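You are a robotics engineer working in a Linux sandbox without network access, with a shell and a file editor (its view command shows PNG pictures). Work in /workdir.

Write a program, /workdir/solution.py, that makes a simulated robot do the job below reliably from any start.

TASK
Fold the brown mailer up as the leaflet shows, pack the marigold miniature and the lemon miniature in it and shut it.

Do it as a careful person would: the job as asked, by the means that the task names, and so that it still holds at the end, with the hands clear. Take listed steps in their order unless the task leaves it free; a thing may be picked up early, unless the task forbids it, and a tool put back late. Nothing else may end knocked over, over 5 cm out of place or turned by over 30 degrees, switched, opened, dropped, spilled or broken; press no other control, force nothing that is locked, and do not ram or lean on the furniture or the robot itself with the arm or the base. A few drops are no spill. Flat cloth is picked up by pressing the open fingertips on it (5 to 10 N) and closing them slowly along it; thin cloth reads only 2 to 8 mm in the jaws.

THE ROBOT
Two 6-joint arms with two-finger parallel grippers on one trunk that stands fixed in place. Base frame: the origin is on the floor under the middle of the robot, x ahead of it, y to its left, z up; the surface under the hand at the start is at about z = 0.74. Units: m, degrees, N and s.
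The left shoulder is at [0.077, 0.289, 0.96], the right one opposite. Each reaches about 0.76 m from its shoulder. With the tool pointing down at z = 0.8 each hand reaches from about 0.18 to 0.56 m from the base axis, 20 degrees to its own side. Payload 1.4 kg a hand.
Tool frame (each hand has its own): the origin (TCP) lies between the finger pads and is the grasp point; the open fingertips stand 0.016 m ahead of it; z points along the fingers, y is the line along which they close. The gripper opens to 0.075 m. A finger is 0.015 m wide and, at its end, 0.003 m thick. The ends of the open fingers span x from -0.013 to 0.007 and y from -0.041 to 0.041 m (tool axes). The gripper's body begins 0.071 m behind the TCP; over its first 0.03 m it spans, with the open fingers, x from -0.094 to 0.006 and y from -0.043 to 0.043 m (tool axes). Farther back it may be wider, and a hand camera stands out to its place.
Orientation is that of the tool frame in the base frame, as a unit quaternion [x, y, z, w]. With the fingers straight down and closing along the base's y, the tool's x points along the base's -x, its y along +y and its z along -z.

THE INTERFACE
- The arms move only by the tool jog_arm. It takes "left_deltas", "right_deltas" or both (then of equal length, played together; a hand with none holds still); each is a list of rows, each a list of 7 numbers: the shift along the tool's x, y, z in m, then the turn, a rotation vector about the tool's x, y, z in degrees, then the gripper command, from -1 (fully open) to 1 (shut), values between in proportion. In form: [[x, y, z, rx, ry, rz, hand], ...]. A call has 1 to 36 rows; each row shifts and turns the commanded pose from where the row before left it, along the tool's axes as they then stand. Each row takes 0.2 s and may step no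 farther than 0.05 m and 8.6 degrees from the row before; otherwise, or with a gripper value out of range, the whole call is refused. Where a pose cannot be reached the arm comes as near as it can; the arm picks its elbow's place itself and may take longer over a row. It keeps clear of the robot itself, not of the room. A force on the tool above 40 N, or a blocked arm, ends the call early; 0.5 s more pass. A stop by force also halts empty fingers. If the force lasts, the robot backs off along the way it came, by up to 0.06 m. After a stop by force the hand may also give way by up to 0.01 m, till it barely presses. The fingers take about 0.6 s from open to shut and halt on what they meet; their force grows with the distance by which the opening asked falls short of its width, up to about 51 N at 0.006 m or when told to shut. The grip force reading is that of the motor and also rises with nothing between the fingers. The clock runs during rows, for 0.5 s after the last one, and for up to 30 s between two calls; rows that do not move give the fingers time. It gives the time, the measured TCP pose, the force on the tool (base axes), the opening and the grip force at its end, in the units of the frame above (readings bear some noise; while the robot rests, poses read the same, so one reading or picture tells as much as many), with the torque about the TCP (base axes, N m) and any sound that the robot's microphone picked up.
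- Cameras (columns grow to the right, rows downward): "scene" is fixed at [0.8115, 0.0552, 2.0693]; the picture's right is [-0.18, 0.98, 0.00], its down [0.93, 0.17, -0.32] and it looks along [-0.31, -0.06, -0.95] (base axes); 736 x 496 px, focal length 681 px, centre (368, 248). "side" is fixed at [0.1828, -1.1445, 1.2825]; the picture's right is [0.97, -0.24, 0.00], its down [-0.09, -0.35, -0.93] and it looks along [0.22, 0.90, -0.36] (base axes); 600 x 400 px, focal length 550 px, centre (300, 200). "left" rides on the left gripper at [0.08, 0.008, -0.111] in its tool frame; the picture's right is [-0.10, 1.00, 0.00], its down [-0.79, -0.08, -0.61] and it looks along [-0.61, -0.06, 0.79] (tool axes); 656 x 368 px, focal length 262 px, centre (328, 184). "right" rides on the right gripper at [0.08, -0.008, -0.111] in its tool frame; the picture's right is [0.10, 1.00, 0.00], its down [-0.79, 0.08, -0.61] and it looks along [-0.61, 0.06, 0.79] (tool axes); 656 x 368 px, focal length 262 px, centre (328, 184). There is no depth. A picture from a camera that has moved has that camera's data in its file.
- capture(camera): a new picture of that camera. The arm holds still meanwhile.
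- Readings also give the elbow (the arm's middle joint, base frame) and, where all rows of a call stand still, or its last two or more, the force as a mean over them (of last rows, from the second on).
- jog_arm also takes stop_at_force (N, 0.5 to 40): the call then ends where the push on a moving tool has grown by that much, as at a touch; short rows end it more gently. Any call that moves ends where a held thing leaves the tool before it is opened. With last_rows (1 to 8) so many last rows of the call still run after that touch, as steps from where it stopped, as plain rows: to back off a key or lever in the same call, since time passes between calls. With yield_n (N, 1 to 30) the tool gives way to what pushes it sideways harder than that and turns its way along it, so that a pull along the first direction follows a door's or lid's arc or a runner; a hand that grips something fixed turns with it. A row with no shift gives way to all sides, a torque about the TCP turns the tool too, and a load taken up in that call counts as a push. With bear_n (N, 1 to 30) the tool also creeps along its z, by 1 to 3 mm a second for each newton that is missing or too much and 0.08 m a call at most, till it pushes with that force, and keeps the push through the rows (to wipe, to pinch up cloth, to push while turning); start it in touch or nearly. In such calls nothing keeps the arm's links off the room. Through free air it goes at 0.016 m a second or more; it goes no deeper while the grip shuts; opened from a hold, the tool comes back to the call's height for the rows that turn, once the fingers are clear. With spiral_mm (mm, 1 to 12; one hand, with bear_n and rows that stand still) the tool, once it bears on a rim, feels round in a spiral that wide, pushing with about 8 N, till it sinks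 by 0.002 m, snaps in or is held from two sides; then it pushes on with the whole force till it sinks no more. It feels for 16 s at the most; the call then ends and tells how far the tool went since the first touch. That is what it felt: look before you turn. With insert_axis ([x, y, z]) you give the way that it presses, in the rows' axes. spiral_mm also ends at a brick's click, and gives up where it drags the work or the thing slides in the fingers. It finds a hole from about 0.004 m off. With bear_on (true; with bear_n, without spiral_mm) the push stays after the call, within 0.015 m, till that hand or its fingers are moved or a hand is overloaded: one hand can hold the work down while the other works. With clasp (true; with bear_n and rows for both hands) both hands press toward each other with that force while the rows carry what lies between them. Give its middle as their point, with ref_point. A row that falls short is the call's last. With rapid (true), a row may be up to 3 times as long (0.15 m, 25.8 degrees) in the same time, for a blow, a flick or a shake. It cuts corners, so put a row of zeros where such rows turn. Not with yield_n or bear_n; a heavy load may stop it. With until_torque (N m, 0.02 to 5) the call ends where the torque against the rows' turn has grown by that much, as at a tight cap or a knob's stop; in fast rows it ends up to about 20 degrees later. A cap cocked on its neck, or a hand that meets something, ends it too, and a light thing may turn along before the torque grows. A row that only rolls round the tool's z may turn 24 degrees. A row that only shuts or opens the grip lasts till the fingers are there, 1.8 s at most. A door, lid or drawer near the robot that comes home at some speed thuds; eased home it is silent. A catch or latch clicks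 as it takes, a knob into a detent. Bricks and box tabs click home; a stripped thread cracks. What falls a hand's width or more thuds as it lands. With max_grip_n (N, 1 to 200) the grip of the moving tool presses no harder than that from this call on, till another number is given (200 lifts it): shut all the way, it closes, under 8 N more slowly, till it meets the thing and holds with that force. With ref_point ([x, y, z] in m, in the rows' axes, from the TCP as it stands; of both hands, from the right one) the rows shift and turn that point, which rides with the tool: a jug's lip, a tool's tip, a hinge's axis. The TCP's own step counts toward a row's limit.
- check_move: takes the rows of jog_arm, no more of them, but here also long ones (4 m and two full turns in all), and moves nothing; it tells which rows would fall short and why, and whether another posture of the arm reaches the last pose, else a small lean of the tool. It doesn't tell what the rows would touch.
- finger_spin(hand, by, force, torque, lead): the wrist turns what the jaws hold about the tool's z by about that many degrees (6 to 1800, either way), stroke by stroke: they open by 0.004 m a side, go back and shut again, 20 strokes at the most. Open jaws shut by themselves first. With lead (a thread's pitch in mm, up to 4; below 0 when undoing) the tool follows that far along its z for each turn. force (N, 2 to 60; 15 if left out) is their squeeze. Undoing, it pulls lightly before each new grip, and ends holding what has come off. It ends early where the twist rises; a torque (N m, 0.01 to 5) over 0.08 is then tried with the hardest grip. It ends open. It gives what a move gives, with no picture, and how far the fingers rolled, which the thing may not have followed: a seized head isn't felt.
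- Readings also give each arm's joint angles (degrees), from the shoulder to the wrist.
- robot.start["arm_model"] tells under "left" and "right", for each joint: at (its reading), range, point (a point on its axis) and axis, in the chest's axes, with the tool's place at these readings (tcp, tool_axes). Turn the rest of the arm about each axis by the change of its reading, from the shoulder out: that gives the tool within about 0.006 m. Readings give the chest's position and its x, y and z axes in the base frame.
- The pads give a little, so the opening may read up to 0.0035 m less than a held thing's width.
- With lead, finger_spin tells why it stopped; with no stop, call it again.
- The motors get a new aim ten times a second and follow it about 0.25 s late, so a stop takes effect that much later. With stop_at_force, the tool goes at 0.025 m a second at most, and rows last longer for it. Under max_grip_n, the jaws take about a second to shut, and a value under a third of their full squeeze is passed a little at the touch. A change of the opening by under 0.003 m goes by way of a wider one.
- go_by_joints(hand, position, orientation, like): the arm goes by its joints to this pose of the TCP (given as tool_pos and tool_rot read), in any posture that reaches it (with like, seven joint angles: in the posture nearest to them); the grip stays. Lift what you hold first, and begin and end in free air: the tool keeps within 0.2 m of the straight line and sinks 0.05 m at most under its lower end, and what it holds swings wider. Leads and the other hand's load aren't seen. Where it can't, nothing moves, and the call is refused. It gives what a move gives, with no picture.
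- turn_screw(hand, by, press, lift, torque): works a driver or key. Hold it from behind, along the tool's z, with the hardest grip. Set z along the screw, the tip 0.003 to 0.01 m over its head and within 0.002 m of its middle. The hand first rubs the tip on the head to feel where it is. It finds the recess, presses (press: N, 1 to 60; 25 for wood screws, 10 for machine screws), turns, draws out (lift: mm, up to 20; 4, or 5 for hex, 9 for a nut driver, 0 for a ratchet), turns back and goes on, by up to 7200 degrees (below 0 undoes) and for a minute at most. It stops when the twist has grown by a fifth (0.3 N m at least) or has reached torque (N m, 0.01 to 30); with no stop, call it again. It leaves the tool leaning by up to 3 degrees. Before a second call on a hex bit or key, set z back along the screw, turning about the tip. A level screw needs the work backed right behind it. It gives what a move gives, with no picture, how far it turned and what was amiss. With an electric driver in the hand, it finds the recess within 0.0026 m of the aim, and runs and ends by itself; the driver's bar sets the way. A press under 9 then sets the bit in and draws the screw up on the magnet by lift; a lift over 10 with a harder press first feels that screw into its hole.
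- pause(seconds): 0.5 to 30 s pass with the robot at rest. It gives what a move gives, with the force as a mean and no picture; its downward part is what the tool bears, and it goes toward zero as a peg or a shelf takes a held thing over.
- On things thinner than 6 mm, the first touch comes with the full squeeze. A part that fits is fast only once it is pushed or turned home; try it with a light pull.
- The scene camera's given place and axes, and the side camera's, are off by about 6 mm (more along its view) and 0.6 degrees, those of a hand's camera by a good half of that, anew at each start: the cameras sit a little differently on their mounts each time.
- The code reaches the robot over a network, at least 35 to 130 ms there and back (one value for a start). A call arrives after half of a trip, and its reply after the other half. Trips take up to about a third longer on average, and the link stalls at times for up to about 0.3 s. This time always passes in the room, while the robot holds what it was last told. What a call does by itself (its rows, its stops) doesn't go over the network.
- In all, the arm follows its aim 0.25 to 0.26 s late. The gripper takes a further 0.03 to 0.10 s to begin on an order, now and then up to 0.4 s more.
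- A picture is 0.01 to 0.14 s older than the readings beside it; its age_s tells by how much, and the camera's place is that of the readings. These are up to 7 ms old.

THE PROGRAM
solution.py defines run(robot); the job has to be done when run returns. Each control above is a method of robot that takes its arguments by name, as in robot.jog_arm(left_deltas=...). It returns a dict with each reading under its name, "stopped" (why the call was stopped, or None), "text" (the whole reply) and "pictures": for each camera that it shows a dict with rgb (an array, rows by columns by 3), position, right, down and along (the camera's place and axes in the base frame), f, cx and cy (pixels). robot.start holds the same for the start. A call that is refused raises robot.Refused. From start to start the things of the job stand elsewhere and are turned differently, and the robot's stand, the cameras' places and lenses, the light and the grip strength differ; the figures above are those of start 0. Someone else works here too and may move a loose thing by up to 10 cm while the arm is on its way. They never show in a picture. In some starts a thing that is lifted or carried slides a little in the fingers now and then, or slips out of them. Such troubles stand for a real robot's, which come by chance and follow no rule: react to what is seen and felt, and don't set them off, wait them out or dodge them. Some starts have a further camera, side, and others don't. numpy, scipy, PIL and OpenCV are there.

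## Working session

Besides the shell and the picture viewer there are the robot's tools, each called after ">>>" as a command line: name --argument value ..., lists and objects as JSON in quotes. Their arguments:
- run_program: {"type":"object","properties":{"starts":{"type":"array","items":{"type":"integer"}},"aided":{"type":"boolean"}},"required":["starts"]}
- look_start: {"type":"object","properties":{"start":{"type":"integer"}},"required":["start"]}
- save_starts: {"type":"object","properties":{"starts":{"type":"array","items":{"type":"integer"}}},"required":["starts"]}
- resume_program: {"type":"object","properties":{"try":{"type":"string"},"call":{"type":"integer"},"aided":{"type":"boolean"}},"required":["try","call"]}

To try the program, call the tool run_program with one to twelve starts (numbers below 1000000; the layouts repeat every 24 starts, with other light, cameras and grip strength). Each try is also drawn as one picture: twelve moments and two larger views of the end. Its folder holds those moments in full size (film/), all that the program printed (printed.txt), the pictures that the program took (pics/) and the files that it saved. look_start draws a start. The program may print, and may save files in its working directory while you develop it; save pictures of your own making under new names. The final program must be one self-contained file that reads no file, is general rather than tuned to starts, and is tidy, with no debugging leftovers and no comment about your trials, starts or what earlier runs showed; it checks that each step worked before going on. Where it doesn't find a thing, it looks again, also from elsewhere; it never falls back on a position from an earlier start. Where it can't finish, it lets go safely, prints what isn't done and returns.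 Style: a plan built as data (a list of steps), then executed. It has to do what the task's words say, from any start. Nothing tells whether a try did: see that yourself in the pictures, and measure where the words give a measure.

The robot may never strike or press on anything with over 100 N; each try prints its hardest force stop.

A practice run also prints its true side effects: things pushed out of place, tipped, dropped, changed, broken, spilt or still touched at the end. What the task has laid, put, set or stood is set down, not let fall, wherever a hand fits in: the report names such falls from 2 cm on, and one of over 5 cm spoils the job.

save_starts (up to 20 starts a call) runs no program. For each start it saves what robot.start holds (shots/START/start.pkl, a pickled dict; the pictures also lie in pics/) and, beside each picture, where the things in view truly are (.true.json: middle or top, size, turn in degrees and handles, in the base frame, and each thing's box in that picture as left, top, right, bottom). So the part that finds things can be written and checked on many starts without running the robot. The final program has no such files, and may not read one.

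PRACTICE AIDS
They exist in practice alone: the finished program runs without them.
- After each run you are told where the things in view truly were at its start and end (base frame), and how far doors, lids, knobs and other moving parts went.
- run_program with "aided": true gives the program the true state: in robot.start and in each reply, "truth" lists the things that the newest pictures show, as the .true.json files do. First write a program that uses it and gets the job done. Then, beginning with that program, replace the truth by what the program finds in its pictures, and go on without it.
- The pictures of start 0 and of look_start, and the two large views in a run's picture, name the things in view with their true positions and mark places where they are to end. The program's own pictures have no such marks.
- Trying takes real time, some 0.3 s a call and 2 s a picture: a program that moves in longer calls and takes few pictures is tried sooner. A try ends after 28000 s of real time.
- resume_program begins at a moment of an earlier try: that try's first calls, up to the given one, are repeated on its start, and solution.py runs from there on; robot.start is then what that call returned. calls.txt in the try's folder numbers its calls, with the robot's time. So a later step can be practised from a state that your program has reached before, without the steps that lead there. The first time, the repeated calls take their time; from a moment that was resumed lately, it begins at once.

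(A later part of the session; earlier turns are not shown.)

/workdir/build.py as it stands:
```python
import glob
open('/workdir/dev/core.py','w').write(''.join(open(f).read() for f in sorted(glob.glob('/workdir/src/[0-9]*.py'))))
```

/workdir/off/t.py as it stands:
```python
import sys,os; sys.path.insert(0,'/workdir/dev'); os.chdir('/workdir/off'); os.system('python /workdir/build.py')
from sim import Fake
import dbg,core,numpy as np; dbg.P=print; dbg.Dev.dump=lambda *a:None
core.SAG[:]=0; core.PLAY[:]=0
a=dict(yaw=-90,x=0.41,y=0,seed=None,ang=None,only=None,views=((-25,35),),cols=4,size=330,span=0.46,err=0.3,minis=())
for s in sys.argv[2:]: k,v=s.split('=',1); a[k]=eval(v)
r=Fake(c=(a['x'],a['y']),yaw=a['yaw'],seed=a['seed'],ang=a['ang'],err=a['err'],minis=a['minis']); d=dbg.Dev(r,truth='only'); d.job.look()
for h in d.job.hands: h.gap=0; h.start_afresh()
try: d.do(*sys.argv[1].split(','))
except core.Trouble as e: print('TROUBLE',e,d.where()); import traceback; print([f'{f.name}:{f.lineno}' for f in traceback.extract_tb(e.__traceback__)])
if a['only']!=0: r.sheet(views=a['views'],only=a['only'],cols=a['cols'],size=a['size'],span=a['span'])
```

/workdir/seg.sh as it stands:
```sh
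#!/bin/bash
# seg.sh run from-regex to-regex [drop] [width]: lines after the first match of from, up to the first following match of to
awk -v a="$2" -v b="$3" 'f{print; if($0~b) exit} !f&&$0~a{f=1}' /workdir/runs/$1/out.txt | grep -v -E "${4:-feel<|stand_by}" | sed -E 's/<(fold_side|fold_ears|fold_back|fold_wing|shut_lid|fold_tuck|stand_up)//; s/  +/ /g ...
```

```bash
cd /workdir && for s in 35 37 43; do echo "#### $s"; ./seg.sh 074_start$s "== .*14 fold_tuck" "^Trouble" "zzzz" 150; done; echo "#### 34"; ./seg.sh 074_start34 "== .*14 fold_tuck" "^==" "zzzz" 150
```

```text
#### 35
[542 905s] back_up<held: L=1 ro=86 rt=83 l(30 86 17.2) F(1 -4 2)
[543 907s] back_up<held: ro=89 rt=86 box(1 -3 2 t0) l(26 65 12.2) F(-0 8 -4)
[544 907s] feel<hold_down: box(1 -3 2 t0) l(25 66 12.3) F(0 7 -5)
[545 908s] feel<hold_down: box(1 -3 2 t0) l(25 66 10.6) F(-0 2 2)
[546 909s] feel<hold_down: box(1 -3 2 t0) l(24 66 5.9) F(3 -9 4)
[547 910s] feel<hold_down: box(1 -3 2 t0) l(24 66 4.0) F(2 -8 4)
[548 911s] feel<hold_down: box(1 -3 2 t0) l(23 66 1.2) F(3 -10 5)
[549 913s] hold_down<back_up: box(1 -3 2 t0) l(24 67 -1.4) F(0 -1 11)
 look 0.94 err 0.5 0.2 0.5 lfe=89-5 lo=90-4 rfe=89-4 rt=86+4
[553 918s] tuck_in: ro=86 rt=83 r(-16 81 216.0) F(4 -7 -2) o64.3
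[554 920s] tuck_in: L=4 T=61 r(-12 74 185.2) F(-7 11 2) o64.3
[555 924s] tuck_in: L=54 T=70 ro=89 rt=87 box(-1 -2 1 t0) r(-11 -9 114.6) F(3 -7 1) o64.3
[556 926s] tuck_in: L=64 T=75 box(3 7 4 t0) r(-10 -15 95.2) F(-4 7 0) o54.5
[557 929s] tuck_in: L=68 T=92 box(3 8 5 t0) r(-12 -16 89.7) F(-3 5 0) o42.7
[558 932s] tuck_in: F=90 L=85 T=68 box(3 9 5 t0) r(-8 -32 63.6) F(-1 -0 6) o43.0
[559 934s] tuck_in: L=88 T=55 box(5 1 8 t0) r(-10 -40 66.5) F(2 -5 2) o68.2
[560 936s] tuck_in: L=60 box(4 -4 10 t0) r(-11 -44 104.7) F(-1 1 -4) o68.2
[561 939s] tuck_in: L=50 box(4 -4 10 t0) r(173 -12 190.6) F(0 -4 -2) o68.2
[562 941s] leave_back<held: box(4 -4 10 t0) l(25 75 10.4) F(-1 -10 4)
[563 944s] leave_back<held: box(4 -4 10 t0) l(187 12 94.7) F(3 5 -2)
[564 947s] stand_by: B=86 L=44 box(4 -4 10 t0) l(199 -17 118.4) F(1 6 -1) r(222 -44 116.4) F(-1 -0 3)
 look 0.77 err -0.6 0.3 0.5 F=90-4 T=54+36 lfe=90-5 lo=90-4 rfe=90-4 rt=87+3
Trouble in trying to shut the lid: the lid crease stands at 52 degrees
#### 37
[556 891s] back_up<held: L=1 ro=86 rt=83 l(26 85 15.3) F(0 1 2)
[557 892s] back_up<held: ro=90 rt=86 l(26 66 12.9) F(1 9 -5)
[558 893s] feel<hold_down: l(26 66 12.7) F(0 9 -5)
[559 894s] feel<hold_down: box(1 -3 1 t0) l(25 63 8.1) F(1 4 -0)
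[560 895s] feel<hold_down: box(1 -3 1 t0) l(24 65 5.6) F(2 -7 4)
[561 896s] hold_down<back_up: box(1 -3 1 t0) l(27 64 -2.0) F(1 -4 9)
 look 0.94 err 0.0 -0.9 -0.1 lfe=89-3 li=93-3 rfe=89-3 rt=86+4
[565 902s] tuck_in: ro=86 rt=83 r(-15 75 212.4) F(4 -7 -2) o64.2
[566 903s] tuck_in: T=60 r(-15 75 189.3) F(-7 10 2) o64.2
[567 908s] tuck_in: L=37 T=87 ro=89 rt=87 box(1 -5 -4 t0) r(-13 -8 117.2) F(4 -8 2) o64.4
 STOP: stopped in row 7 (right hand): the held thing left the tool; the commanded pose is now the measured one
[568 910s] tuck_in: L=21 T=108 box(-5 -12 -3 t0) r(-17 7 110.6) F(4 -7 0) o57.2
[569 911s] tuck_in: T=113 box(-5 -16 -3 t0) l(27 67 -2.5) F(1 -6 11) r(-18 3 104.7) F(-5 7 2) o53.6
[570 913s] tuck_in: L=16 box(-5 -30 -3 t0) r(-16 0 97.5) F(-4 5 0) o44.2
 STOP: stopped in row 11 (right hand): the held thing left the tool; the commanded pose is now the measured one
[571 916s] tuck_in: L=32 T=109 box(-5 -32 -3 t0) r(-17 -8 81.2) F(2 -2 -0) o44.2
[572 917s] tuck_in: box(-5 -32 -3 t0) l(28 68 -2.7) F(-0 2 10) r(-17 -10 79.1) F(1 -1 7) o44.2
[573 919s] tuck_in: T=88 box(-4 -29 1 t14) r(-18 -3 81.4) F(2 0 12) o68.0
[574 921s] tuck_in: L=17 T=66 box(8 -50 11 t0) r(-14 -33 109.9) F(-0 0 -4) o67.8
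[575 924s] tuck_in: L=14 box(8 -50 11 t0) r(170 -1 193.9) F(-2 6 -0) o67.8
[576 926s] leave_back<held: box(8 -50 11 t0) l(25 78 7.9) F(1 -10 4)
[577 930s] leave_back<held: T=55 box(8 -50 11 t0) l(187 12 90.4) F(2 5 -2)
[578 932s] stand_by: B=87 L=6 box(8 -50 11 t0) l(200 -16 115.3) F(1 4 -1) r(220 -13 119.0) F(-1 0 1)
 look 0.75 err -0.5 0.5 -0.6 T=55+35 lfe=89-3 li=93-3 rfe=89-3 rt=87+3
Trouble in trying to shut the lid: the lid crease stands at 15 degrees
#### 43
[577 961s] back_up<held: L=0 box(1 -2 -1 t0) l(25 82 11.4) F(-2 4 -1)
[578 962s] back_up<held: box(1 -2 -1 t0) l(24 69 18.7) F(-0 10 -4)
[579 963s] feel<hold_down: box(1 -2 -1 t0) l(24 70 18.8) F(0 9 -4)
[580 964s] feel<hold_down: box(1 -4 0 t0) l(25 65 8.7) F(0 -0 3)
[581 965s] feel<hold_down: box(1 -4 0 t0) l(25 65 4.3) F(2 -8 4)
[582 965s] feel<hold_down: box(1 -4 0 t0) l(24 65 1.8) F(0 2 0)
[583 966s] feel<hold_down: box(1 -4 0 t0) l(24 64 0.6) F(1 -6 2)
[584 967s] feel<hold_down: box(1 -4 0 t0) l(23 65 -0.5) F(2 -8 4)
[585 968s] feel<hold_down: box(1 -4 0 t0) l(23 65 -1.2) F(3 -10 6)
[586 970s] hold_down<back_up: box(1 -4 0 t0) l(25 65 -3.7) F(2 -6 13)
 look 0.86 err 1.6 -1.3 -0.8 lfe=89-6 lo=90-4 lt=86+4 li=95-5 rfe=89-5 rt=86+4
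[590 975s] tuck_in: ro=86 rt=83 box(2 -1 -1 t0) r(-14 80 213.0) F(4 -7 -3) o64.1
[591 976s] tuck_in: T=64 box(2 -1 -1 t0) r(-14 73 183.7) F(-6 9 3) o64.1
[592 981s] tuck_in: L=25 T=82 ro=89 rt=87 box(1 -15 0 t0) r(-16 -7 114.2) F(5 -6 1) o64.4
[593 984s] tuck_in: L=13 T=66 box(-2 -38 0 t0) r(-18 -9 97.2) F(-3 5 -1) o53.9
[594 985s] tuck_in: L=21 T=72 box(-5 -37 -5 t2) r(-16 -6 93.7) F(-4 5 3) o44.1
[595 988s] tuck_in: L=50 box(-3 -39 -2 t11) r(-17 -15 75.8) F(0 -0 9) o44.7
[596 990s] tuck_in: L=35 T=77 box(-4 -30 2 t7) r(-23 -15 77.0) F(3 -2 12) o67.9
[597 992s] tuck_in: L=24 T=61 box(2 -57 0 t0) r(-18 -44 104.3) F(-1 1 -3) o67.6
[598 995s] tuck_in: L=17 box(2 -57 0 t0) r(170 -17 187.0) F(-1 7 0) o67.6
[599 997s] leave_back<held: box(2 -57 0 t0) l(24 73 9.5) F(0 -9 4)
[600 1001s] leave_back<held: T=54 box(2 -57 0 t0) l(192 16 90.2) F(1 7 -2)
[601 1003s] stand_by: L=11 box(2 -57 0 t0) l(204 -18 116.8) F(2 6 -1) r(219 -30 111.0) F(0 -0 2)
 look 0.83 err 0.9 0.0 -0.6 L=11+7 T=54+36 lfe=89-6 lo=90-4 lt=85+5 li=95-5 rfe=89-5 rt=87+3
Trouble in trying to shut the lid: the lid crease stands at 18 degrees
#### 34
[511 887s] back_up<held: L=1 box(-0 -2 -1 t0) l(27 83 14.3) F(0 2 0)
[512 888s] back_up<held: box(-0 -4 1 t0) l(25 65 13.1) F(-0 9 -4)
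[513 889s] feel<hold_down: box(-0 -4 1 t0) l(25 65 13.3) F(-0 9 -5)
[514 890s] feel<hold_down: box(-0 -4 1 t0) l(25 66 9.6) F(1 -9 3)
[515 891s] feel<hold_down: box(-0 -4 1 t0) l(25 66 4.6) F(2 -8 4)
[516 892s] feel<hold_down: box(-0 -4 1 t0) l(24 66 2.6) F(2 -9 4)
[517 893s] feel<hold_down: box(-0 -4 1 t0) l(25 66 1.0) F(2 -10 5)
[518 893s] feel<hold_down: box(-0 -4 1 t0) l(24 66 0.6) F(2 -9 6)
[519 895s] hold_down<back_up: box(-0 -4 1 t0) l(25 66 -1.7) F(1 0 10)
 look 0.88 err -0.1 -0.4 -0.5 lo=90-3 li=93-3 rfe=89-5 rt=87+3
[523 901s] tuck_in: ro=86 rt=83 r(-17 76 216.4) F(5 -9 -3) o63.7
[524 902s] tuck_in: T=63 r(-12 75 185.4) F(-7 10 3) o63.7
[525 907s] tuck_in: L=56 T=73 ro=89 rt=87 r(-12 -6 112.4) F(5 -8 -0) o63.7
[526 910s] tuck_in: L=63 T=81 box(1 5 0 t0) r(-11 -13 94.9) F(-4 6 0) o54.0
[527 911s] tuck_in: L=69 T=97 box(1 5 0 t0) r(-11 -16 87.0) F(-4 4 -1) o42.4
[528 914s] tuck_in: L=85 T=91 box(1 5 0 t0) r(-10 -26 61.8) F(-2 2 1) o42.1
[529 916s] tuck_in: box(1 -11 0 t0) r(-13 -34 65.4) F(3 -5 2) o68.0
[530 918s] tuck_in: T=88 box(1 -16 -2 t0) r(-13 -41 103.1) F(-0 0 -4) o68.0
[531 922s] tuck_in: box(1 -16 -2 t0) r(172 -10 187.4) F(0 -2 -3) o68.0
[532 924s] leave_back<held: box(1 -16 -2 t0) l(25 74 9.8) F(0 -10 4)
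[533 927s] leave_back<held: L=82 box(1 -16 -2 t0) l(188 11 95.4) F(2 6 -1)
[534 930s] stand_by: box(1 -16 -2 t0) l(205 -15 119.5) F(1 6 -1) r(217 -25 112.6) F(-0 -1 4)
 look 0.91 err -0.1 -0.3 -1.0 lo=90-3 li=93-3 rfe=89-5
[539 935s] press_lid: L=88 r(4 -31 102.0) F(0 -1 2)
[540 938s] press_lid: L=97 T=82 r(-1 -32 56.0) F(1 1 3)
[541 940s] press_lid: r(1 -45 52.1) F(-4 7 6)
[542 947s] press_lid wait: 
[543 949s] press_lid: r(-1 -36 78.9) F(-1 0 -4)
[544 952s] press_lid: r(170 -8 169.7) F(-1 6 2)
[545 955s] stand_by: l(206 -1 119.8) F(0 2 -0) r(213 -4 116.2) F(-1 -0 3)
[546 961s] shut_lid<attempt wait: 
 look 0.86 err -4.3 10.6 2.2 T=80+10 lo=90-3 lt=87+3 li=93-3 rfe=89-5
== [550] 15 shut_lid (0.399 0.003 -91) F=86 B=84 L=98 T=80 lfe=89 lbe=89 lw=88 lo=90 lt=87 li=93 rfe=89 rbe=89 rw=89 ro=89 rt=87 ri=92 m(-33 -0 10 y17
```

```bash
cd /workdir && for s in 25 30 32 36 41 42; do echo "#### $s"; ./seg.sh 074_start$s "== .*14 fold_tuck" "^==" "feel|leave_back|stand_by|wait|back_up<held" 130; done; cat off/lid.sh
```

```text
#### 25
[716 1181s] hold_down<back_up: box(-1 -2 0 t0) l(27 67 -1.0) F(-0 -0 7)
 look 0.93 err -0.9 -0.6 -0.3 lfe=89-3 lo=90-3 rfe=89-4
[720 1187s] tuck_in: ro=85 rt=83 r(-16 75 213.5) F(4 -6 -2) o64.4
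[721 1189s] tuck_in: T=58 r(-14 73 188.6) F(-6 10 3) o64.4
[722 1193s] tuck_in: L=50 T=74 ro=89 rt=88 r(-13 -6 116.6) F(4 -7 1) o64.4
[723 1195s] tuck_in: L=57 T=86 box(-1 2 -0 t0) r(-13 -14 99.4) F(-4 6 0) o54.5
[724 1197s] tuck_in: L=62 T=106 box(-1 2 -0 t0) r(-13 -14 91.7) F(-4 5 1) o42.1
[725 1200s] tuck_in: L=82 T=91 box(-1 2 -0 t0) r(-11 -29 65.3) F(-2 2 0) o42.1
[726 1202s] tuck_in: box(-0 -5 -0 t0) r(-14 -37 70.1) F(4 -5 2) o68.3
[727 1204s] tuck_in: box(1 -8 1 t0) r(-14 -41 108.3) F(-1 -1 -4) o68.3
[728 1208s] tuck_in: ro=85 rt=83 box(1 -8 1 t0) r(171 -11 193.6) F(0 -3 -1) o68.3
 look 0.95 err -1.7 0.4 -0.3 lfe=89-3 lo=90-3 rfe=89-4
[736 1221s] press_lid: L=83 box(-2 0 -0 t0) r(1 -32 108.3) F(2 -1 1)
[737 1224s] press_lid: L=97 T=82 box(-2 0 -0 t0) r(-0 -31 53.8) F(2 -1 4)
[738 1226s] press_lid: lo=92 box(-2 0 -0 t0) r(1 -40 52.2) F(-3 8 7)
[740 1235s] press_lid: box(-2 0 -0 t0) r(1 -34 78.7) F(-1 0 -3)
[741 1238s] press_lid: F=75 lo=90 box(-2 0 -0 t0) r(171 -6 169.7) F(-2 7 2)
 look 0.91 err -3.3 7.2 0.5 T=82+8 lfe=89-3 lo=90-3 rfe=89-4
== [747] 15 shut_lid (0.411 -0.002 -87) F=86 B=85 L=97 T=82 lfe=89 lbe=89 lw=89 lo=90 lt=90 li=91 rfe=89 rbe=89 rw=89 ro=90 rt=88 
#### 30
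[594 956s] hold_down<back_up: box(-0 -3 0 t0) l(25 66 -2.6) F(-1 2 10)
 look 0.93 err -0.1 -1.2 -0.4 rfe=89-4
[598 961s] tuck_in: ro=85 rt=83 r(-17 78 215.5) F(5 -8 -4) o64.4
[599 962s] tuck_in: T=62 r(-13 71 187.1) F(-6 10 2) o64.4
[600 967s] tuck_in: L=51 T=77 ro=89 rt=88 box(-0 -4 -0 t0) r(-11 -8 114.2) F(4 -7 0) o64.4
[601 969s] tuck_in: L=59 T=85 box(0 3 -0 t0) r(-11 -13 97.3) F(-3 6 0) o54.5
[602 971s] tuck_in: L=65 T=99 box(0 3 -0 t0) r(-10 -15 89.6) F(-1 1 1) o42.6
[603 974s] tuck_in: L=82 T=91 box(0 3 -0 t0) r(-9 -28 64.6) F(-3 3 -1) o42.6
[604 976s] tuck_in: L=86 box(1 -4 -0 t0) r(-11 -37 66.7) F(4 -4 2) o68.5
[605 978s] tuck_in: box(2 -8 1 t0) r(-11 -43 106.4) F(-0 0 -3) o68.5
[606 981s] tuck_in: box(2 -8 1 t0) r(174 -11 190.7) F(-0 4 -1) o68.5
 look 0.95 err -0.8 0.0 -0.2 rfe=89-4
[614 994s] press_lid: L=87 r(4 -32 105.8) F(-1 0 2)
[615 997s] press_lid: L=97 T=82 rw=89 r(2 -33 54.3) F(1 -2 4)
[616 999s] press_lid: r(2 -41 52.5) F(-4 8 7)
[618 1008s] press_lid: r(2 -36 78.4) F(-0 0 -3)
[619 1011s] press_lid: r(172 -8 169.8) F(-0 6 1)
 look 0.94 err -1.6 2.9 -0.1 T=81+9 rfe=89-4
== [625] 15 shut_lid (0.410 0.012 -88) F=87 B=84 L=98 T=81 lfe=89 lbe=89 lw=88 lo=90 lt=88 li=92 rfe=89 rbe=89 rw=89 ro=89 rt=88 r
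#### 32
[522 886s] hold_down<back_up: box(1 -3 2 t0) l(25 67 -1.2) F(1 6 11)
 look 0.93 err 0.1 0.2 0.6 rfe=89-6
[526 892s] tuck_in: ro=85 rt=84 r(-14 78 215.3) F(5 -8 -3) o63.5
[527 894s] tuck_in: T=60 r(-13 75 187.6) F(-6 8 3) o63.5
[528 898s] tuck_in: L=52 T=75 ro=89 rt=88 r(-13 -8 114.1) F(4 -5 0) o63.5
[529 901s] tuck_in: L=58 T=89 box(0 4 -0 t0) r(-13 -11 97.3) F(-4 6 0) o54.0
[530 903s] tuck_in: L=66 T=101 box(0 4 -0 t0) r(-13 -15 88.7) F(-5 3 1) o42.2
[531 906s] tuck_in: L=82 T=91 box(0 4 -0 t0) r(-13 -28 64.7) F(1 -0 4) o42.2
[532 908s] tuck_in: L=85 box(2 -2 -1 t0) r(-14 -36 66.9) F(4 -6 2) o67.6
[533 909s] tuck_in: box(2 -6 -1 t0) r(-15 -42 105.9) F(-0 1 -4) o67.6
[534 913s] tuck_in: box(2 -6 -1 t0) r(171 -11 188.8) F(-1 5 -2) o67.6
 look 0.91 err -0.1 0.8 0.6 rfe=89-6
[542 926s] press_lid: L=86 r(1 -31 105.7) F(-1 -0 1)
[543 929s] press_lid: L=98 T=81 r(-1 -32 53.6) F(1 -0 3)
[544 931s] press_lid: box(1 -2 -0 t0) r(-0 -38 51.1) F(-3 6 6)
[546 940s] press_lid: box(2 -5 -0 t0) r(-1 -35 77.9) F(-1 0 -3)
[547 943s] press_lid: box(2 -5 -0 t0) r(170 -9 168.1) F(-3 6 1)
 look 0.93 err 0.6 0.9 0.1 T=81+9 rfe=89-6
== [553] 15 shut_lid (0.396 0.001 -94) F=87 B=84 L=98 T=81 lfe=89 lbe=89 lw=88 lo=90 lt=88 li=92 rfe=89 rbe=89 rw=89 ro=90 rt=88 r
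#### 36
[513 860s] hold_down<back_up: box(-0 -3 1 t0) l(26 66 -4.2) F(1 0 11)
 look 0.93 err -1.1 0.1 -0.0 lfe=89-4 li=93-3 rfe=89-4 rt=86+4
[517 866s] tuck_in: ro=86 rt=83 r(-13 77 215.2) F(4 -8 -3) o64.0
[518 867s] tuck_in: T=62 r(-13 74 186.3) F(-5 8 2) o64.0
[519 872s] tuck_in: L=47 T=80 ro=89 rt=87 r(-14 -6 114.8) F(3 -7 0) o64.0
[520 874s] tuck_in: L=57 T=90 box(-1 6 -0 t0) r(-13 -9 97.5) F(-3 7 1) o54.2
[521 877s] tuck_in: L=64 T=101 box(-1 6 -0 t0) r(-12 -12 89.6) F(2 -2 -1) o42.9
[522 879s] tuck_in: L=82 T=90 box(-1 6 -0 t0) r(-10 -26 63.6) F(1 -0 3) o42.1
[523 882s] tuck_in: box(-0 0 -2 t0) r(-14 -33 67.1) F(3 -4 2) o68.3
[524 883s] tuck_in: L=85 box(2 -5 -3 t0) r(-12 -40 104.7) F(-0 -0 -4) o68.3
[525 887s] tuck_in: box(2 -5 -3 t0) r(172 -10 188.0) F(1 -7 -3) o68.3
 look 0.91 err 0.2 0.2 -0.7 lfe=89-4 rfe=89-4
[533 900s] press_lid: L=85 r(1 -33 104.3) F(1 -0 2)
[534 903s] press_lid: L=96 T=82 r(2 -28 54.9) F(1 -1 4)
[535 905s] press_lid: box(3 -13 -2 t0) r(5 -44 50.5) F(-3 4 1)
[537 914s] press_lid: box(4 -16 -2 t0) r(2 -31 77.3) F(-1 1 -4)
[538 917s] press_lid: box(4 -16 -2 t0) r(173 -5 170.0) F(-2 7 1)
 look 0.89 err -0.7 -0.1 -1.0 T=80+10 lfe=89-4 rfe=89-4
== [544] 15 shut_lid (0.391 -0.004 -92) F=85 B=84 L=98 T=80 lfe=89 lbe=89 lw=88 lo=90 lt=87 li=93 rfe=89 rbe=89 rw=89 ro=89 rt=87 
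#### 41
[568 941s] hold_down<back_up: l(29 67 -2.3) F(-2 4 9)
 look 0.89 err -0.4 0.4 -0.4 lfe=89-5 rfe=89-5 rt=86+4
[572 946s] tuck_in: ro=86 rt=83 r(-16 76 213.0) F(5 -7 -4) o63.8
[573 948s] tuck_in: T=60 r(-13 75 187.9) F(-7 9 2) o63.8
[574 952s] tuck_in: L=47 T=83 ro=89 rt=87 box(2 -8 -1 t0) r(-12 -7 116.3) F(5 -7 0) o63.8
[575 955s] tuck_in: L=55 T=91 box(1 2 -1 t0) r(-12 -9 98.8) F(-5 7 1) o54.3
[576 957s] tuck_in: L=64 T=101 box(1 3 -1 t0) r(-12 -13 90.8) F(-1 2 1) o42.9
[577 960s] tuck_in: L=83 T=90 box(1 3 -1 t0) r(-10 -28 64.1) F(-0 0 4) o42.2
[578 962s] tuck_in: box(4 -4 -0 t0) r(-13 -37 67.3) F(4 -5 3) o68.0
[579 964s] tuck_in: L=86 box(4 -7 -0 t0) r(-13 -41 106.6) F(-0 1 -3) o68.0
[580 967s] tuck_in: box(4 -7 -0 t0) r(175 -8 190.2) F(-2 5 0) o68.0
 look 0.93 err -0.9 0.2 -0.8 lfe=89-5 rfe=89-5
[588 980s] press_lid: L=86 r(6 -33 104.5) F(-1 0 2)
[589 983s] press_lid: L=97 T=82 r(-4 -29 55.0) F(2 1 3)
[590 985s] press_lid: box(2 -9 0 t0) r(-1 -40 51.5) F(-5 7 4)
[592 994s] press_lid: box(3 -14 0 t0) r(-3 -32 79.4) F(-2 1 -3)
[593 997s] press_lid: box(3 -14 0 t0) r(170 -2 168.2) F(-1 6 1)
 look 0.87 err -1.0 0.6 -0.6 T=80+10 lfe=89-5 rfe=89-5
== [599] 15 shut_lid (0.395 0.000 -90) F=85 B=84 L=98 T=80 lfe=89 lbe=89 lw=88 lo=90 lt=89 li=91 rfe=89 rbe=89 rw=89 ro=89 rt=87 r
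#### 42
[589 934s] hold_down<back_up: l(27 67 -2.1) F(-2 4 8)
 look 0.91 err 0.1 0.1 0.4 lfe=89-4 lbe=89+3 rfe=89-4 rt=87+3
[593 940s] tuck_in: ro=85 rt=83 r(-18 73 216.6) F(3 -7 -3) o64.3
[594 941s] tuck_in: T=58 r(-10 71 189.9) F(-6 10 3) o64.3
[595 946s] tuck_in: L=50 T=77 ro=90 rt=87 r(-11 -8 114.3) F(4 -8 0) o64.3
[596 948s] tuck_in: L=55 T=91 box(-2 5 1 t0) r(-13 -9 99.8) F(3 -5 -1) o54.7
[597 950s] tuck_in: L=64 T=100 box(-2 5 1 t0) r(-12 -14 90.5) F(-3 4 1) o42.1
[598 953s] tuck_in: L=82 T=90 box(-2 5 1 t0) r(-9 -28 63.9) F(-1 2 -0) o41.9
[599 955s] tuck_in: r(-12 -36 67.9) F(2 -4 3) o68.5
[600 957s] tuck_in: L=86 box(-0 -5 1 t0) r(-12 -42 105.9) F(0 1 -4) o68.3
[601 960s] tuck_in: box(-0 -5 1 t0) r(173 -11 188.8) F(-1 -6 -1) o68.3
 look 0.95 err -0.5 0.0 0.0 lfe=89-4 lbe=89+3 rfe=89-4
[609 973s] press_lid: L=86 r(4 -31 105.1) F(1 -0 2)
[610 976s] press_lid: L=97 T=82 r(-0 -33 54.1) F(4 -6 2)
[611 978s] press_lid: r(1 -42 52.9) F(-3 6 5)
[613 987s] press_lid: r(1 -37 78.7) F(-1 1 -5)
[614 990s] press_lid: r(171 -5 169.0) F(-1 7 1)
 look 0.90 err -1.1 3.5 0.3 T=81+9 lfe=89-4 lbe=89+3 rfe=89-4
== [620] 15 shut_lid (0.416 0.010 -85) F=85 B=85 L=98 T=81 lfe=89 lbe=89 lw=88 lo=90 lt=87 li=93 rfe=89 rbe=89 rw=89 ro=89 rt=87 r
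#!/bin/bash
# lid.sh stages extra-angles [more args]
st=$1; ex=$2; shift; shift
python /workdir/off/t.py $st x=0.435 "ang={'B':87,'F':85,'L':6,'lfe':89,'lbe':89,'rfe':89,'rbe':89,'lo':90,'lt':90,'li':90,'ro':90,'rt':90,'ri':90,$ex}" "minis=((0.435,0.035,90),(0.435,-0.035,90))" "$@" 2>&1 | sed -E 's/(lfe|lbe|rfe|rbe|lo|lt|li|ro|rt|ri)=[0-9]+ //g' | cut -c1-200
```

```bash
cd /workdir && ls off; cat off/t.py; sed -n 1,200p off/fake.py 2>/dev/null
```

```text
blk.py
cal0.pkl
cal0.py
cal1.py
cal2.py
cal3.py
clr.py
ev.py
fg3.py
fitgap.py
fitgap2.py
fr.py
gapdata.pkl
k1.py
k2.py
k3.py
k4.py
k5.py
kin.py
kp.py
lid.sh
log.pkl
looks.py
mc.py
reach.py
rect.py
replay.py
sb.py
sb2.py
shots.py
showlook.py
sph.npy
sv.py
t.py
t0.py
v1.py
v2.py
import sys,os; sys.path.insert(0,'/workdir/dev'); os.chdir('/workdir/off'); os.system('python /workdir/build.py')
from sim import Fake
import dbg,core,numpy as np; dbg.P=print; dbg.Dev.dump=lambda *a:None
core.SAG[:]=0; core.PLAY[:]=0
a=dict(yaw=-90,x=0.41,y=0,seed=None,ang=None,only=None,views=((-25,35),),cols=4,size=330,span=0.46,err=0.3,minis=())
for s in sys.argv[2:]: k,v=s.split('=',1); a[k]=eval(v)
r=Fake(c=(a['x'],a['y']),yaw=a['yaw'],seed=a['seed'],ang=a['ang'],err=a['err'],minis=a['minis']); d=dbg.Dev(r,truth='only'); d.job.look()
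for h in d.job.hands: h.gap=0; h.start_afresh()
try: d.do(*sys.argv[1].split(','))
except core.Trouble as e: print('TROUBLE',e,d.where()); import traceback; print([f'{f.name}:{f.lineno}' for f in traceback.extract_tb(e.__traceback__)])
if a['only']!=0: r.sheet(views=a['views'],only=a['only'],cols=a['cols'],size=a['size'],span=a['span'])
```

```bash
cd /workdir && for s in 37 43; do echo "#### $s"; ./seg.sh 074_start$s "^Trouble in trying to shut" "^GAVE" "feel|withdraw|rest<" 140 | head -48; done; grep -n -B12 "Trouble in trying to fold the tuck" runs/074_start43/out.txt | cut -c1-200
```

```text
#### 37
 look 0.91 err -0.1 -0.1 -0.2 L=6+9 T=55+35 lfe=89-3 li=93-3 rfe=89-3 rt=87+3
[594 950s] stand_by<face_mailer: B=87 L=6 l(203 66 114.8) F(1 -6 -1) r(210 -13 113.4) F(-1 -6 0)
 look 0.75 err -0.4 -0.7 -0.5 T=55+35 lfe=89-3 li=93-3 rfe=89-3 rt=87+3
[599 956s] face_mailer<recover: B=85 L=31 T=71 box(95 -38 23 t0) l(23 -53 90.0) F(5 -3 0) o70.0
[600 958s] face_mailer<recover: L=72 box(92 -32 24 t26) l(32 -51 45.0) F(0 -1 30) o70.8
[601 960s] grip<face_mailer: L=74 T=66 box(100 25 37 t0) l(27 -53 30.6) F(5 -3 3)
Trouble in trying to shut the lid: the jaws caught no card
 look 0.71 err -0.2 -5.1 -0.5 F=88+3 B=83+19 L=42-25 T=66+24 lfe=89-3 lt=86+4 li=93-3 rfe=89-3 rt=87+3
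[613 979s] stand_by<face_mailer: box(-0 -5 -0 t0) l(174 255 111.8) F(6 -4 0) r(50 -92 116.2) F(-6 -4 -0)
 look 0.78 err -0.2 -1.6 -0.4 T=66+24 lfe=89-3 lt=86+4 li=93-3 rfe=89-3 rt=87+3
[618 987s] face_mailer<recover: L=47 T=74 box(-68 44 -2 t0) r(24 -52 91.1) F(-3 -6 0) o70.2
[619 988s] face_mailer<recover: L=57 T=81 box(-70 61 6 t0) r(25 -56 33.8) F(-1 -1 3) o70.2
[620 990s] grip<face_mailer: L=42 T=67 box(-70 61 6 t0) r(26 -54 32.9) F(1 1 1)
Trouble in trying to shut the lid: the jaws caught no card
 look 0.83 err -0.1 -0.2 -0.5 T=67+23 lfe=89-3 lt=86+4 li=93-3 rfe=89-3 rt=87+3
Trouble in trying to shut the lid: the left hand cannot reach that far
== [631] 15 shut_lid (0.377 -0.016 -27) F=88 B=83 L=42 T=67 lfe=89 lbe=90 lw=88 lo=90 lt=86 li=93 rfe=89 rbe=89 rw=86 ro=90 rt=87 ri=92 m(-4
GAVE UP
#### 43
 look 0.75 err 2.0 -0.6 -0.5 F=83+6 L=11+6 T=54+36 lfe=89-6 lo=90-4 lt=85+5 li=95-5 rfe=89-5 rt=87+3
[617 1021s] stand_by<face_mailer: box(2 -1 -1 t0) l(205 28 114.8) F(-1 -6 -1) r(218 33 115.6) F(-0 -6 0)
 look 0.86 err 1.1 0.4 -0.7 F=83+6 L=11+8 T=54+36 lfe=89-6 lo=90-4 lt=85+5 li=95-5 rfe=89-5 rt=87+3
[622 1027s] face_mailer<recover: B=86 L=19 box(104 -27 15 t0) l(24 -52 87.0) F(6 -3 -1) o70.2
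[623 1028s] face_mailer<recover: L=59 box(104 -14 15 t0) l(28 -54 36.0) F(2 -0 5) o70.2
[624 1030s] grip<face_mailer: L=67 box(119 9 21 t0) l(27 -53 33.9) F(-1 1 2)
Trouble in trying to shut the lid: the jaws caught no card
 look 0.80 err 1.4 -2.5 -0.5 T=61+29 lfe=89-6 lo=89-3 lt=85+5 li=95-5 rfe=89-5 rt=87+3
[636 1054s] back_up<held: box(1 -2 -1 t0) l(23 85 16.7) F(4 -2 4)
[637 1055s] back_up<held: box(1 -2 -1 t0) l(28 65 10.1) F(-3 3 -6)
[643 1062s] hold_down<back_up: box(1 -2 -1 t0) l(22 62 -1.4) F(8 -0 18)
 look 0.78 err 0.7 -2.0 -0.8 lfe=89-6 lo=90-4 lt=85+5 li=95-5 rfe=89-5 rt=87+3
[647 1068s] tuck_in: box(1 -2 -1 t0) r(-16 -3 173.1) F(1 6 1) o63.8
[648 1070s] tuck_in: box(1 -2 -1 t0) r(-16 1 150.5) F(-1 0 3) o63.8
[649 1071s] tuck_in: L=50 T=75 r(-16 0 117.4) F(-1 -6 -0) o63.8
[650 1073s] tuck_in: L=58 T=93 r(-16 -7 99.7) F(2 5 2) o54.2
[651 1075s] tuck_in: L=63 T=116 r(-16 -9 92.1) F(1 3 1) o42.6
[652 1078s] tuck_in: L=83 T=94 box(3 2 0 t0) r(-14 -27 62.0) F(2 3 -2) o42.6
[653 1080s] tuck_in: L=79 T=90 box(2 -4 3 t0) r(-14 -28 68.0) F(-2 -4 3) o68.1
[654 1082s] tuck_in: L=72 box(1 -10 5 t0) r(-15 -35 106.9) F(-0 1 -4) o68.1
[655 1085s] tuck_in: box(1 -10 5 t0) r(169 -5 188.8) F(-4 -6 -3) o68.1
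[656 1088s] leave_back<held: box(1 -10 5 t0) l(22 73 9.0) F(-1 0 -6)
[657 1091s] leave_back<held: box(1 -10 5 t0) l(184 10 93.7) F(-3 2 -2)
[658 1095s] stand_by: box(1 -10 5 t0) l(274 174 114.1) F(2 -6 -1) r(99 -15 114.1) F(4 6 -0)
 look 0.87 err 0.2 -3.1 -0.1 lfe=89-6 lo=90-4 lt=85+5 li=95-5 rfe=89-5 rt=87+3
Trouble in trying to shut the lid: the lid crease stands at 71 degrees
 look 0.86 err 0.5 -3.2 -0.3 lfe=89-6 lo=90-4 lt=85+5 li=95-5 rfe=89-5 rt=87+3
 >> ["left hand out of reach, approached as far as the arm can: row 18 (row 18: the arm would meet the robot's body; short by 0.009 m and 1.
[674 1114s] back_up<held: box(0 -3 -0 t0) l(180 57 52.3) F(2 -2 4)
Trouble in trying to shut the lid: a pose was out of reach
== [674] 15 shut_lid (0.357 -0.120 -58) F=84 B=84 L=72 T=89 lfe=89 lbe=89 lw=88 lo=90 lt=85 li=95 rfe=89 rbe=89 rw=88 ro=89 rt=87 ri=93 m(-3
GAVE UP
437-[527 870s] crease_tuck<fold_tuck:  box(2 -1 -0 t0) r(39 70 181.5) F(1 -0 2) o43.8
438-[528 871s] grip<crease_tuck: T=16 box(2 -1 -0 t0) r(38 71 180.8) F(0 1 3) o1.2
439-[529 876s] crease_tuck<fold_tuck: L=-14 T=102 box(2 -1 -0 t0) r(40 70 153.4) F(0 -1 4) o0.9
440-[530 880s] crease_tuck<fold_tuck wait:  box(2 -1 -0 t0)
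441-   >> ['right hand out of reach, approached as far as the arm can: row 3 (row 3: the arm would meet the other arm; short by 0.009 m and 5.0 degrees)']
442-[531 882s] crease_tuck<fold_tuck: L=-6 T=88 box(2 -1 -0 t0) r(38 57 160.8) F(-2 2 -1) o0.9
443-[532 883s] grip<withdraw: L=-0 T=67 box(2 0 -0 t0) r(38 57 161.6) F(-1 1 -2) o20.9
444-[533 886s] withdraw<held: T=58 box(2 0 -0 t0) r(88 -15 204.2) F(-2 4 -3) o20.9
445-[534 892s] withdraw<held: rt=82 box(2 0 -0 t0) r(262 -24 188.1) F(0 -7 -2) o20.9
446-[535 892s] leave_wall<held: ro=85 box(1 -4 -0 t0) l(91 -30 27.3) F(-3 6 2) o5.8
447-[536 894s] grip<leave_wall: ro=89 rt=87 box(1 -4 -0 t1) l(94 -36 24.9) F(1 2 0) o27.8
448-[537 896s] leave_wall<held:  box(0 -6 1 t0) l(179 -43 94.3) F(-1 4 -2) o27.8
449:Trouble in trying to fold the tuck flap: a pose was out of reach
```

```bash
cd /workdir && ./seg.sh 074_start38 "== .*fold_side left" "^Trouble" "feel<" 150; echo ......; ./seg.sh 074_start38 "^Trouble in trying to roll" "^Trouble" "feel<|withdraw|rest<" 150
```

```text
[325 592s] hold_inside<held: l(39 -19 24.5) F(-1 -1 3)
[330 598s] hold_down<hold_inside: l(43 -8 1.4) F(1 -3 21)
 look 0.92 err 1.0 0.7 -0.5 lfe=89-5 ro=5-3 rt=-13+12
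[334 602s] lift_side<<lambda>: rt=0 r(228 1 79.6) F(2 -5 0)
[335 603s] lift_edge<lift_side: ro=0 r(216 -0 29.5) F(2 -5 2)
[342 611s] lift_edge<lift_side: r(201 4 -1.0) F(13 -7 5)
[343 613s] lift_edge<lift_side: r(202 4 -0.7) F(10 -7 2)
[344 618s] lift_edge<lift_side: ro=5 rt=6 r(160 3 78.6) F(-1 1 -4)
[345 621s] lift_edge<lift_side wait: 
[346 624s] lift_edge<lift_side: r(237 -0 52.7) F(0 -1 3)
[347 625s] stand_by<look: rt=13 r(205 -16 114.8) F(2 4 -0)
 look 0.90 err 0.6 0.8 -0.5 lfe=89-5 ro=2+5 rt=16-15
[351 628s] lift_side<<lambda>: rt=6 r(228 1 79.8) F(2 -6 -0)
[352 630s] lift_edge<lift_side: r(216 0 30.2) F(2 -6 1)
[359 638s] lift_edge<lift_side: ro=-0 rt=12 ri=4 r(205 1 -0.4) F(13 -3 5)
[360 640s] lift_edge<lift_side: r(206 1 -1.3) F(5 6 6)
[361 645s] lift_edge<lift_side: ro=5 rt=8 ri=-1 r(161 2 79.9) F(-3 6 -1)
[362 648s] lift_edge<lift_side wait: 
[363 651s] lift_edge<lift_side: r(235 0 53.3) F(-0 -0 2)
[364 653s] stand_by<look: rt=13 r(205 -14 113.3) F(1 6 -1)
 look 0.89 err 0.8 0.5 -0.5 lfe=89-5 ro=3+4 rt=15-11
[368 656s] raise_side<<lambda>: rt=8 r(222 -8 16.8) F(-2 -5 2)
[369 658s] raise_side<<lambda>: ro=-0 r(199 -11 4.2) F(13 4 -0)
[370 660s] raise_side<<lambda>: ro=6 r(93 -13 80.8) F(0 6 -3)
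[371 664s] raise_side<<lambda> wait: 
[372 666s] raise_side<<lambda>: ri=16 r(176 -10 50.6) F(-2 -6 2)
[373 667s] stand_by<look: rt=11 r(200 -18 116.6) F(0 1 -2)
 look 0.87 err 1.0 0.3 -0.4 lfe=89-5 ro=5+4 rt=11+8 ri=16-16
[377 671s] raise_side<<lambda>: r(218 -11 18.8) F(-2 -5 3)
[378 672s] raise_side<<lambda>: r(182 -8 13.7) F(-0 -1 2)
[379 675s] raise_side<<lambda>: ro=56 rt=33 ri=43 r(94 -13 81.7) F(-0 5 -2)
[380 679s] raise_side<<lambda> wait: 
[381 681s] raise_side<<lambda>: ro=28 rt=16 ri=21 r(176 -8 49.9) F(-2 -7 2)
[382 682s] stand_by<look: r(205 -14 116.6) F(0 -0 -2)
 look 0.87 err 0.4 -0.0 -0.6 lfe=89-5 rt=16+25 ri=21-22
[386 685s] roll_side: r(196 -9 38.2) F(-1 -5 2) o50.0
[387 687s] grip<roll_side: r(195 -6 38.8) F(-2 -4 2) o50.0
[388 690s] roll_side: ro=53 rt=20 ri=27 r(102 -11 84.5) F(1 6 -3) o50.0
[389 692s] roll_side: ro=58 rt=55 ri=45 r(78 -11 72.6) F(2 -5 3) o50.0
[390 694s] roll_side: rfe=98 rbe=100 ro=63 rt=87 ri=22 r(68 -10 61.2) F(6 -9 25) o49.6
 STOP: stopped in row 6 (right hand): the force on the tool passed its limit at 42 N (the readings are from after the stop); the commanded pose is 
[391 695s] roll_side: rfe=104 rbe=104 r(72 -8 57.9) F(-1 -3 17) o39.6
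[392 698s] grip<withdraw: rfe=83 rbe=89 ro=51 rt=85 ri=28 r(73 -9 56.3) F(1 -3 13) o60.0
[393 701s] withdraw<held: ro=33 rt=48 ri=22 r(84 -51 149.8) F(0 1 -4) o60.0
[394 704s] withdraw<held: r(251 -52 148.1) F(0 -6 -1) o60.0
[395 705s] ease_off<leave_inside: l(43 -10 11.6) F(0 2 -5)
[396 708s] leave_inside<held: l(175 -34 96.4) F(-1 4 -1)
Trouble in trying to roll and lock the right wall: stopped in row 6 (right hand): the force on the tool passed its limit at 42 N (the readings are fro
......
 look 0.79 err 0.7 -0.2 -0.7 lfe=89-5 ro=33-7 rt=47-6 ri=22-23
[408 725s] stand_by<face_mailer: l(212 -22 114.9) F(0 -3 1) r(202 -18 120.3) F(1 -2 0)
 look 0.76 err 0.5 -0.5 -0.7 lfe=89-5 ro=33-7 rt=47-6 ri=22-23
[413 730s] hold_inside<held: l(40 -23 20.3) F(3 -4 3)
[418 737s] hold_down<hold_inside: box(2 1 -1 t0) l(41 -9 2.6) F(-1 1 11)
 look 0.86 err 0.4 0.3 -0.7 lfe=89-5 rt=47+26 ri=22-26
[422 740s] roll_side: r(193 -10 39.5) F(-2 -5 2) o50.0
[423 742s] grip<roll_side: r(191 -9 40.5) F(-2 -6 3) o50.0
[424 745s] roll_side: ro=36 rt=54 r(103 -12 84.3) F(-1 6 -3) o50.0
[425 747s] roll_side: ro=41 rt=76 ri=32 r(79 -14 72.1) F(3 -2 2) o50.0
[426 749s] roll_side: rfe=92 rbe=93 ro=46 rt=88 ri=29 r(69 -13 60.6) F(7 -7 22) o49.6
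 STOP: stopped in row 7 (right hand): the force on the tool passed its limit at 43 N (the readings are from after the stop); the commanded pose is 
[427 750s] roll_side: rfe=102 rbe=102 r(73 -10 56.5) F(-1 -3 16) o39.6
[431 760s] ease_off<leave_inside: l(42 -7 13.9) F(-0 0 -5)
[432 763s] leave_inside<held: l(171 -31 98.1) F(-3 5 -1)
Trouble in trying to roll and lock the right wall: stopped in row 7 (right hand): the force on the tool passed its limit at 43 N (the readings are fro
```

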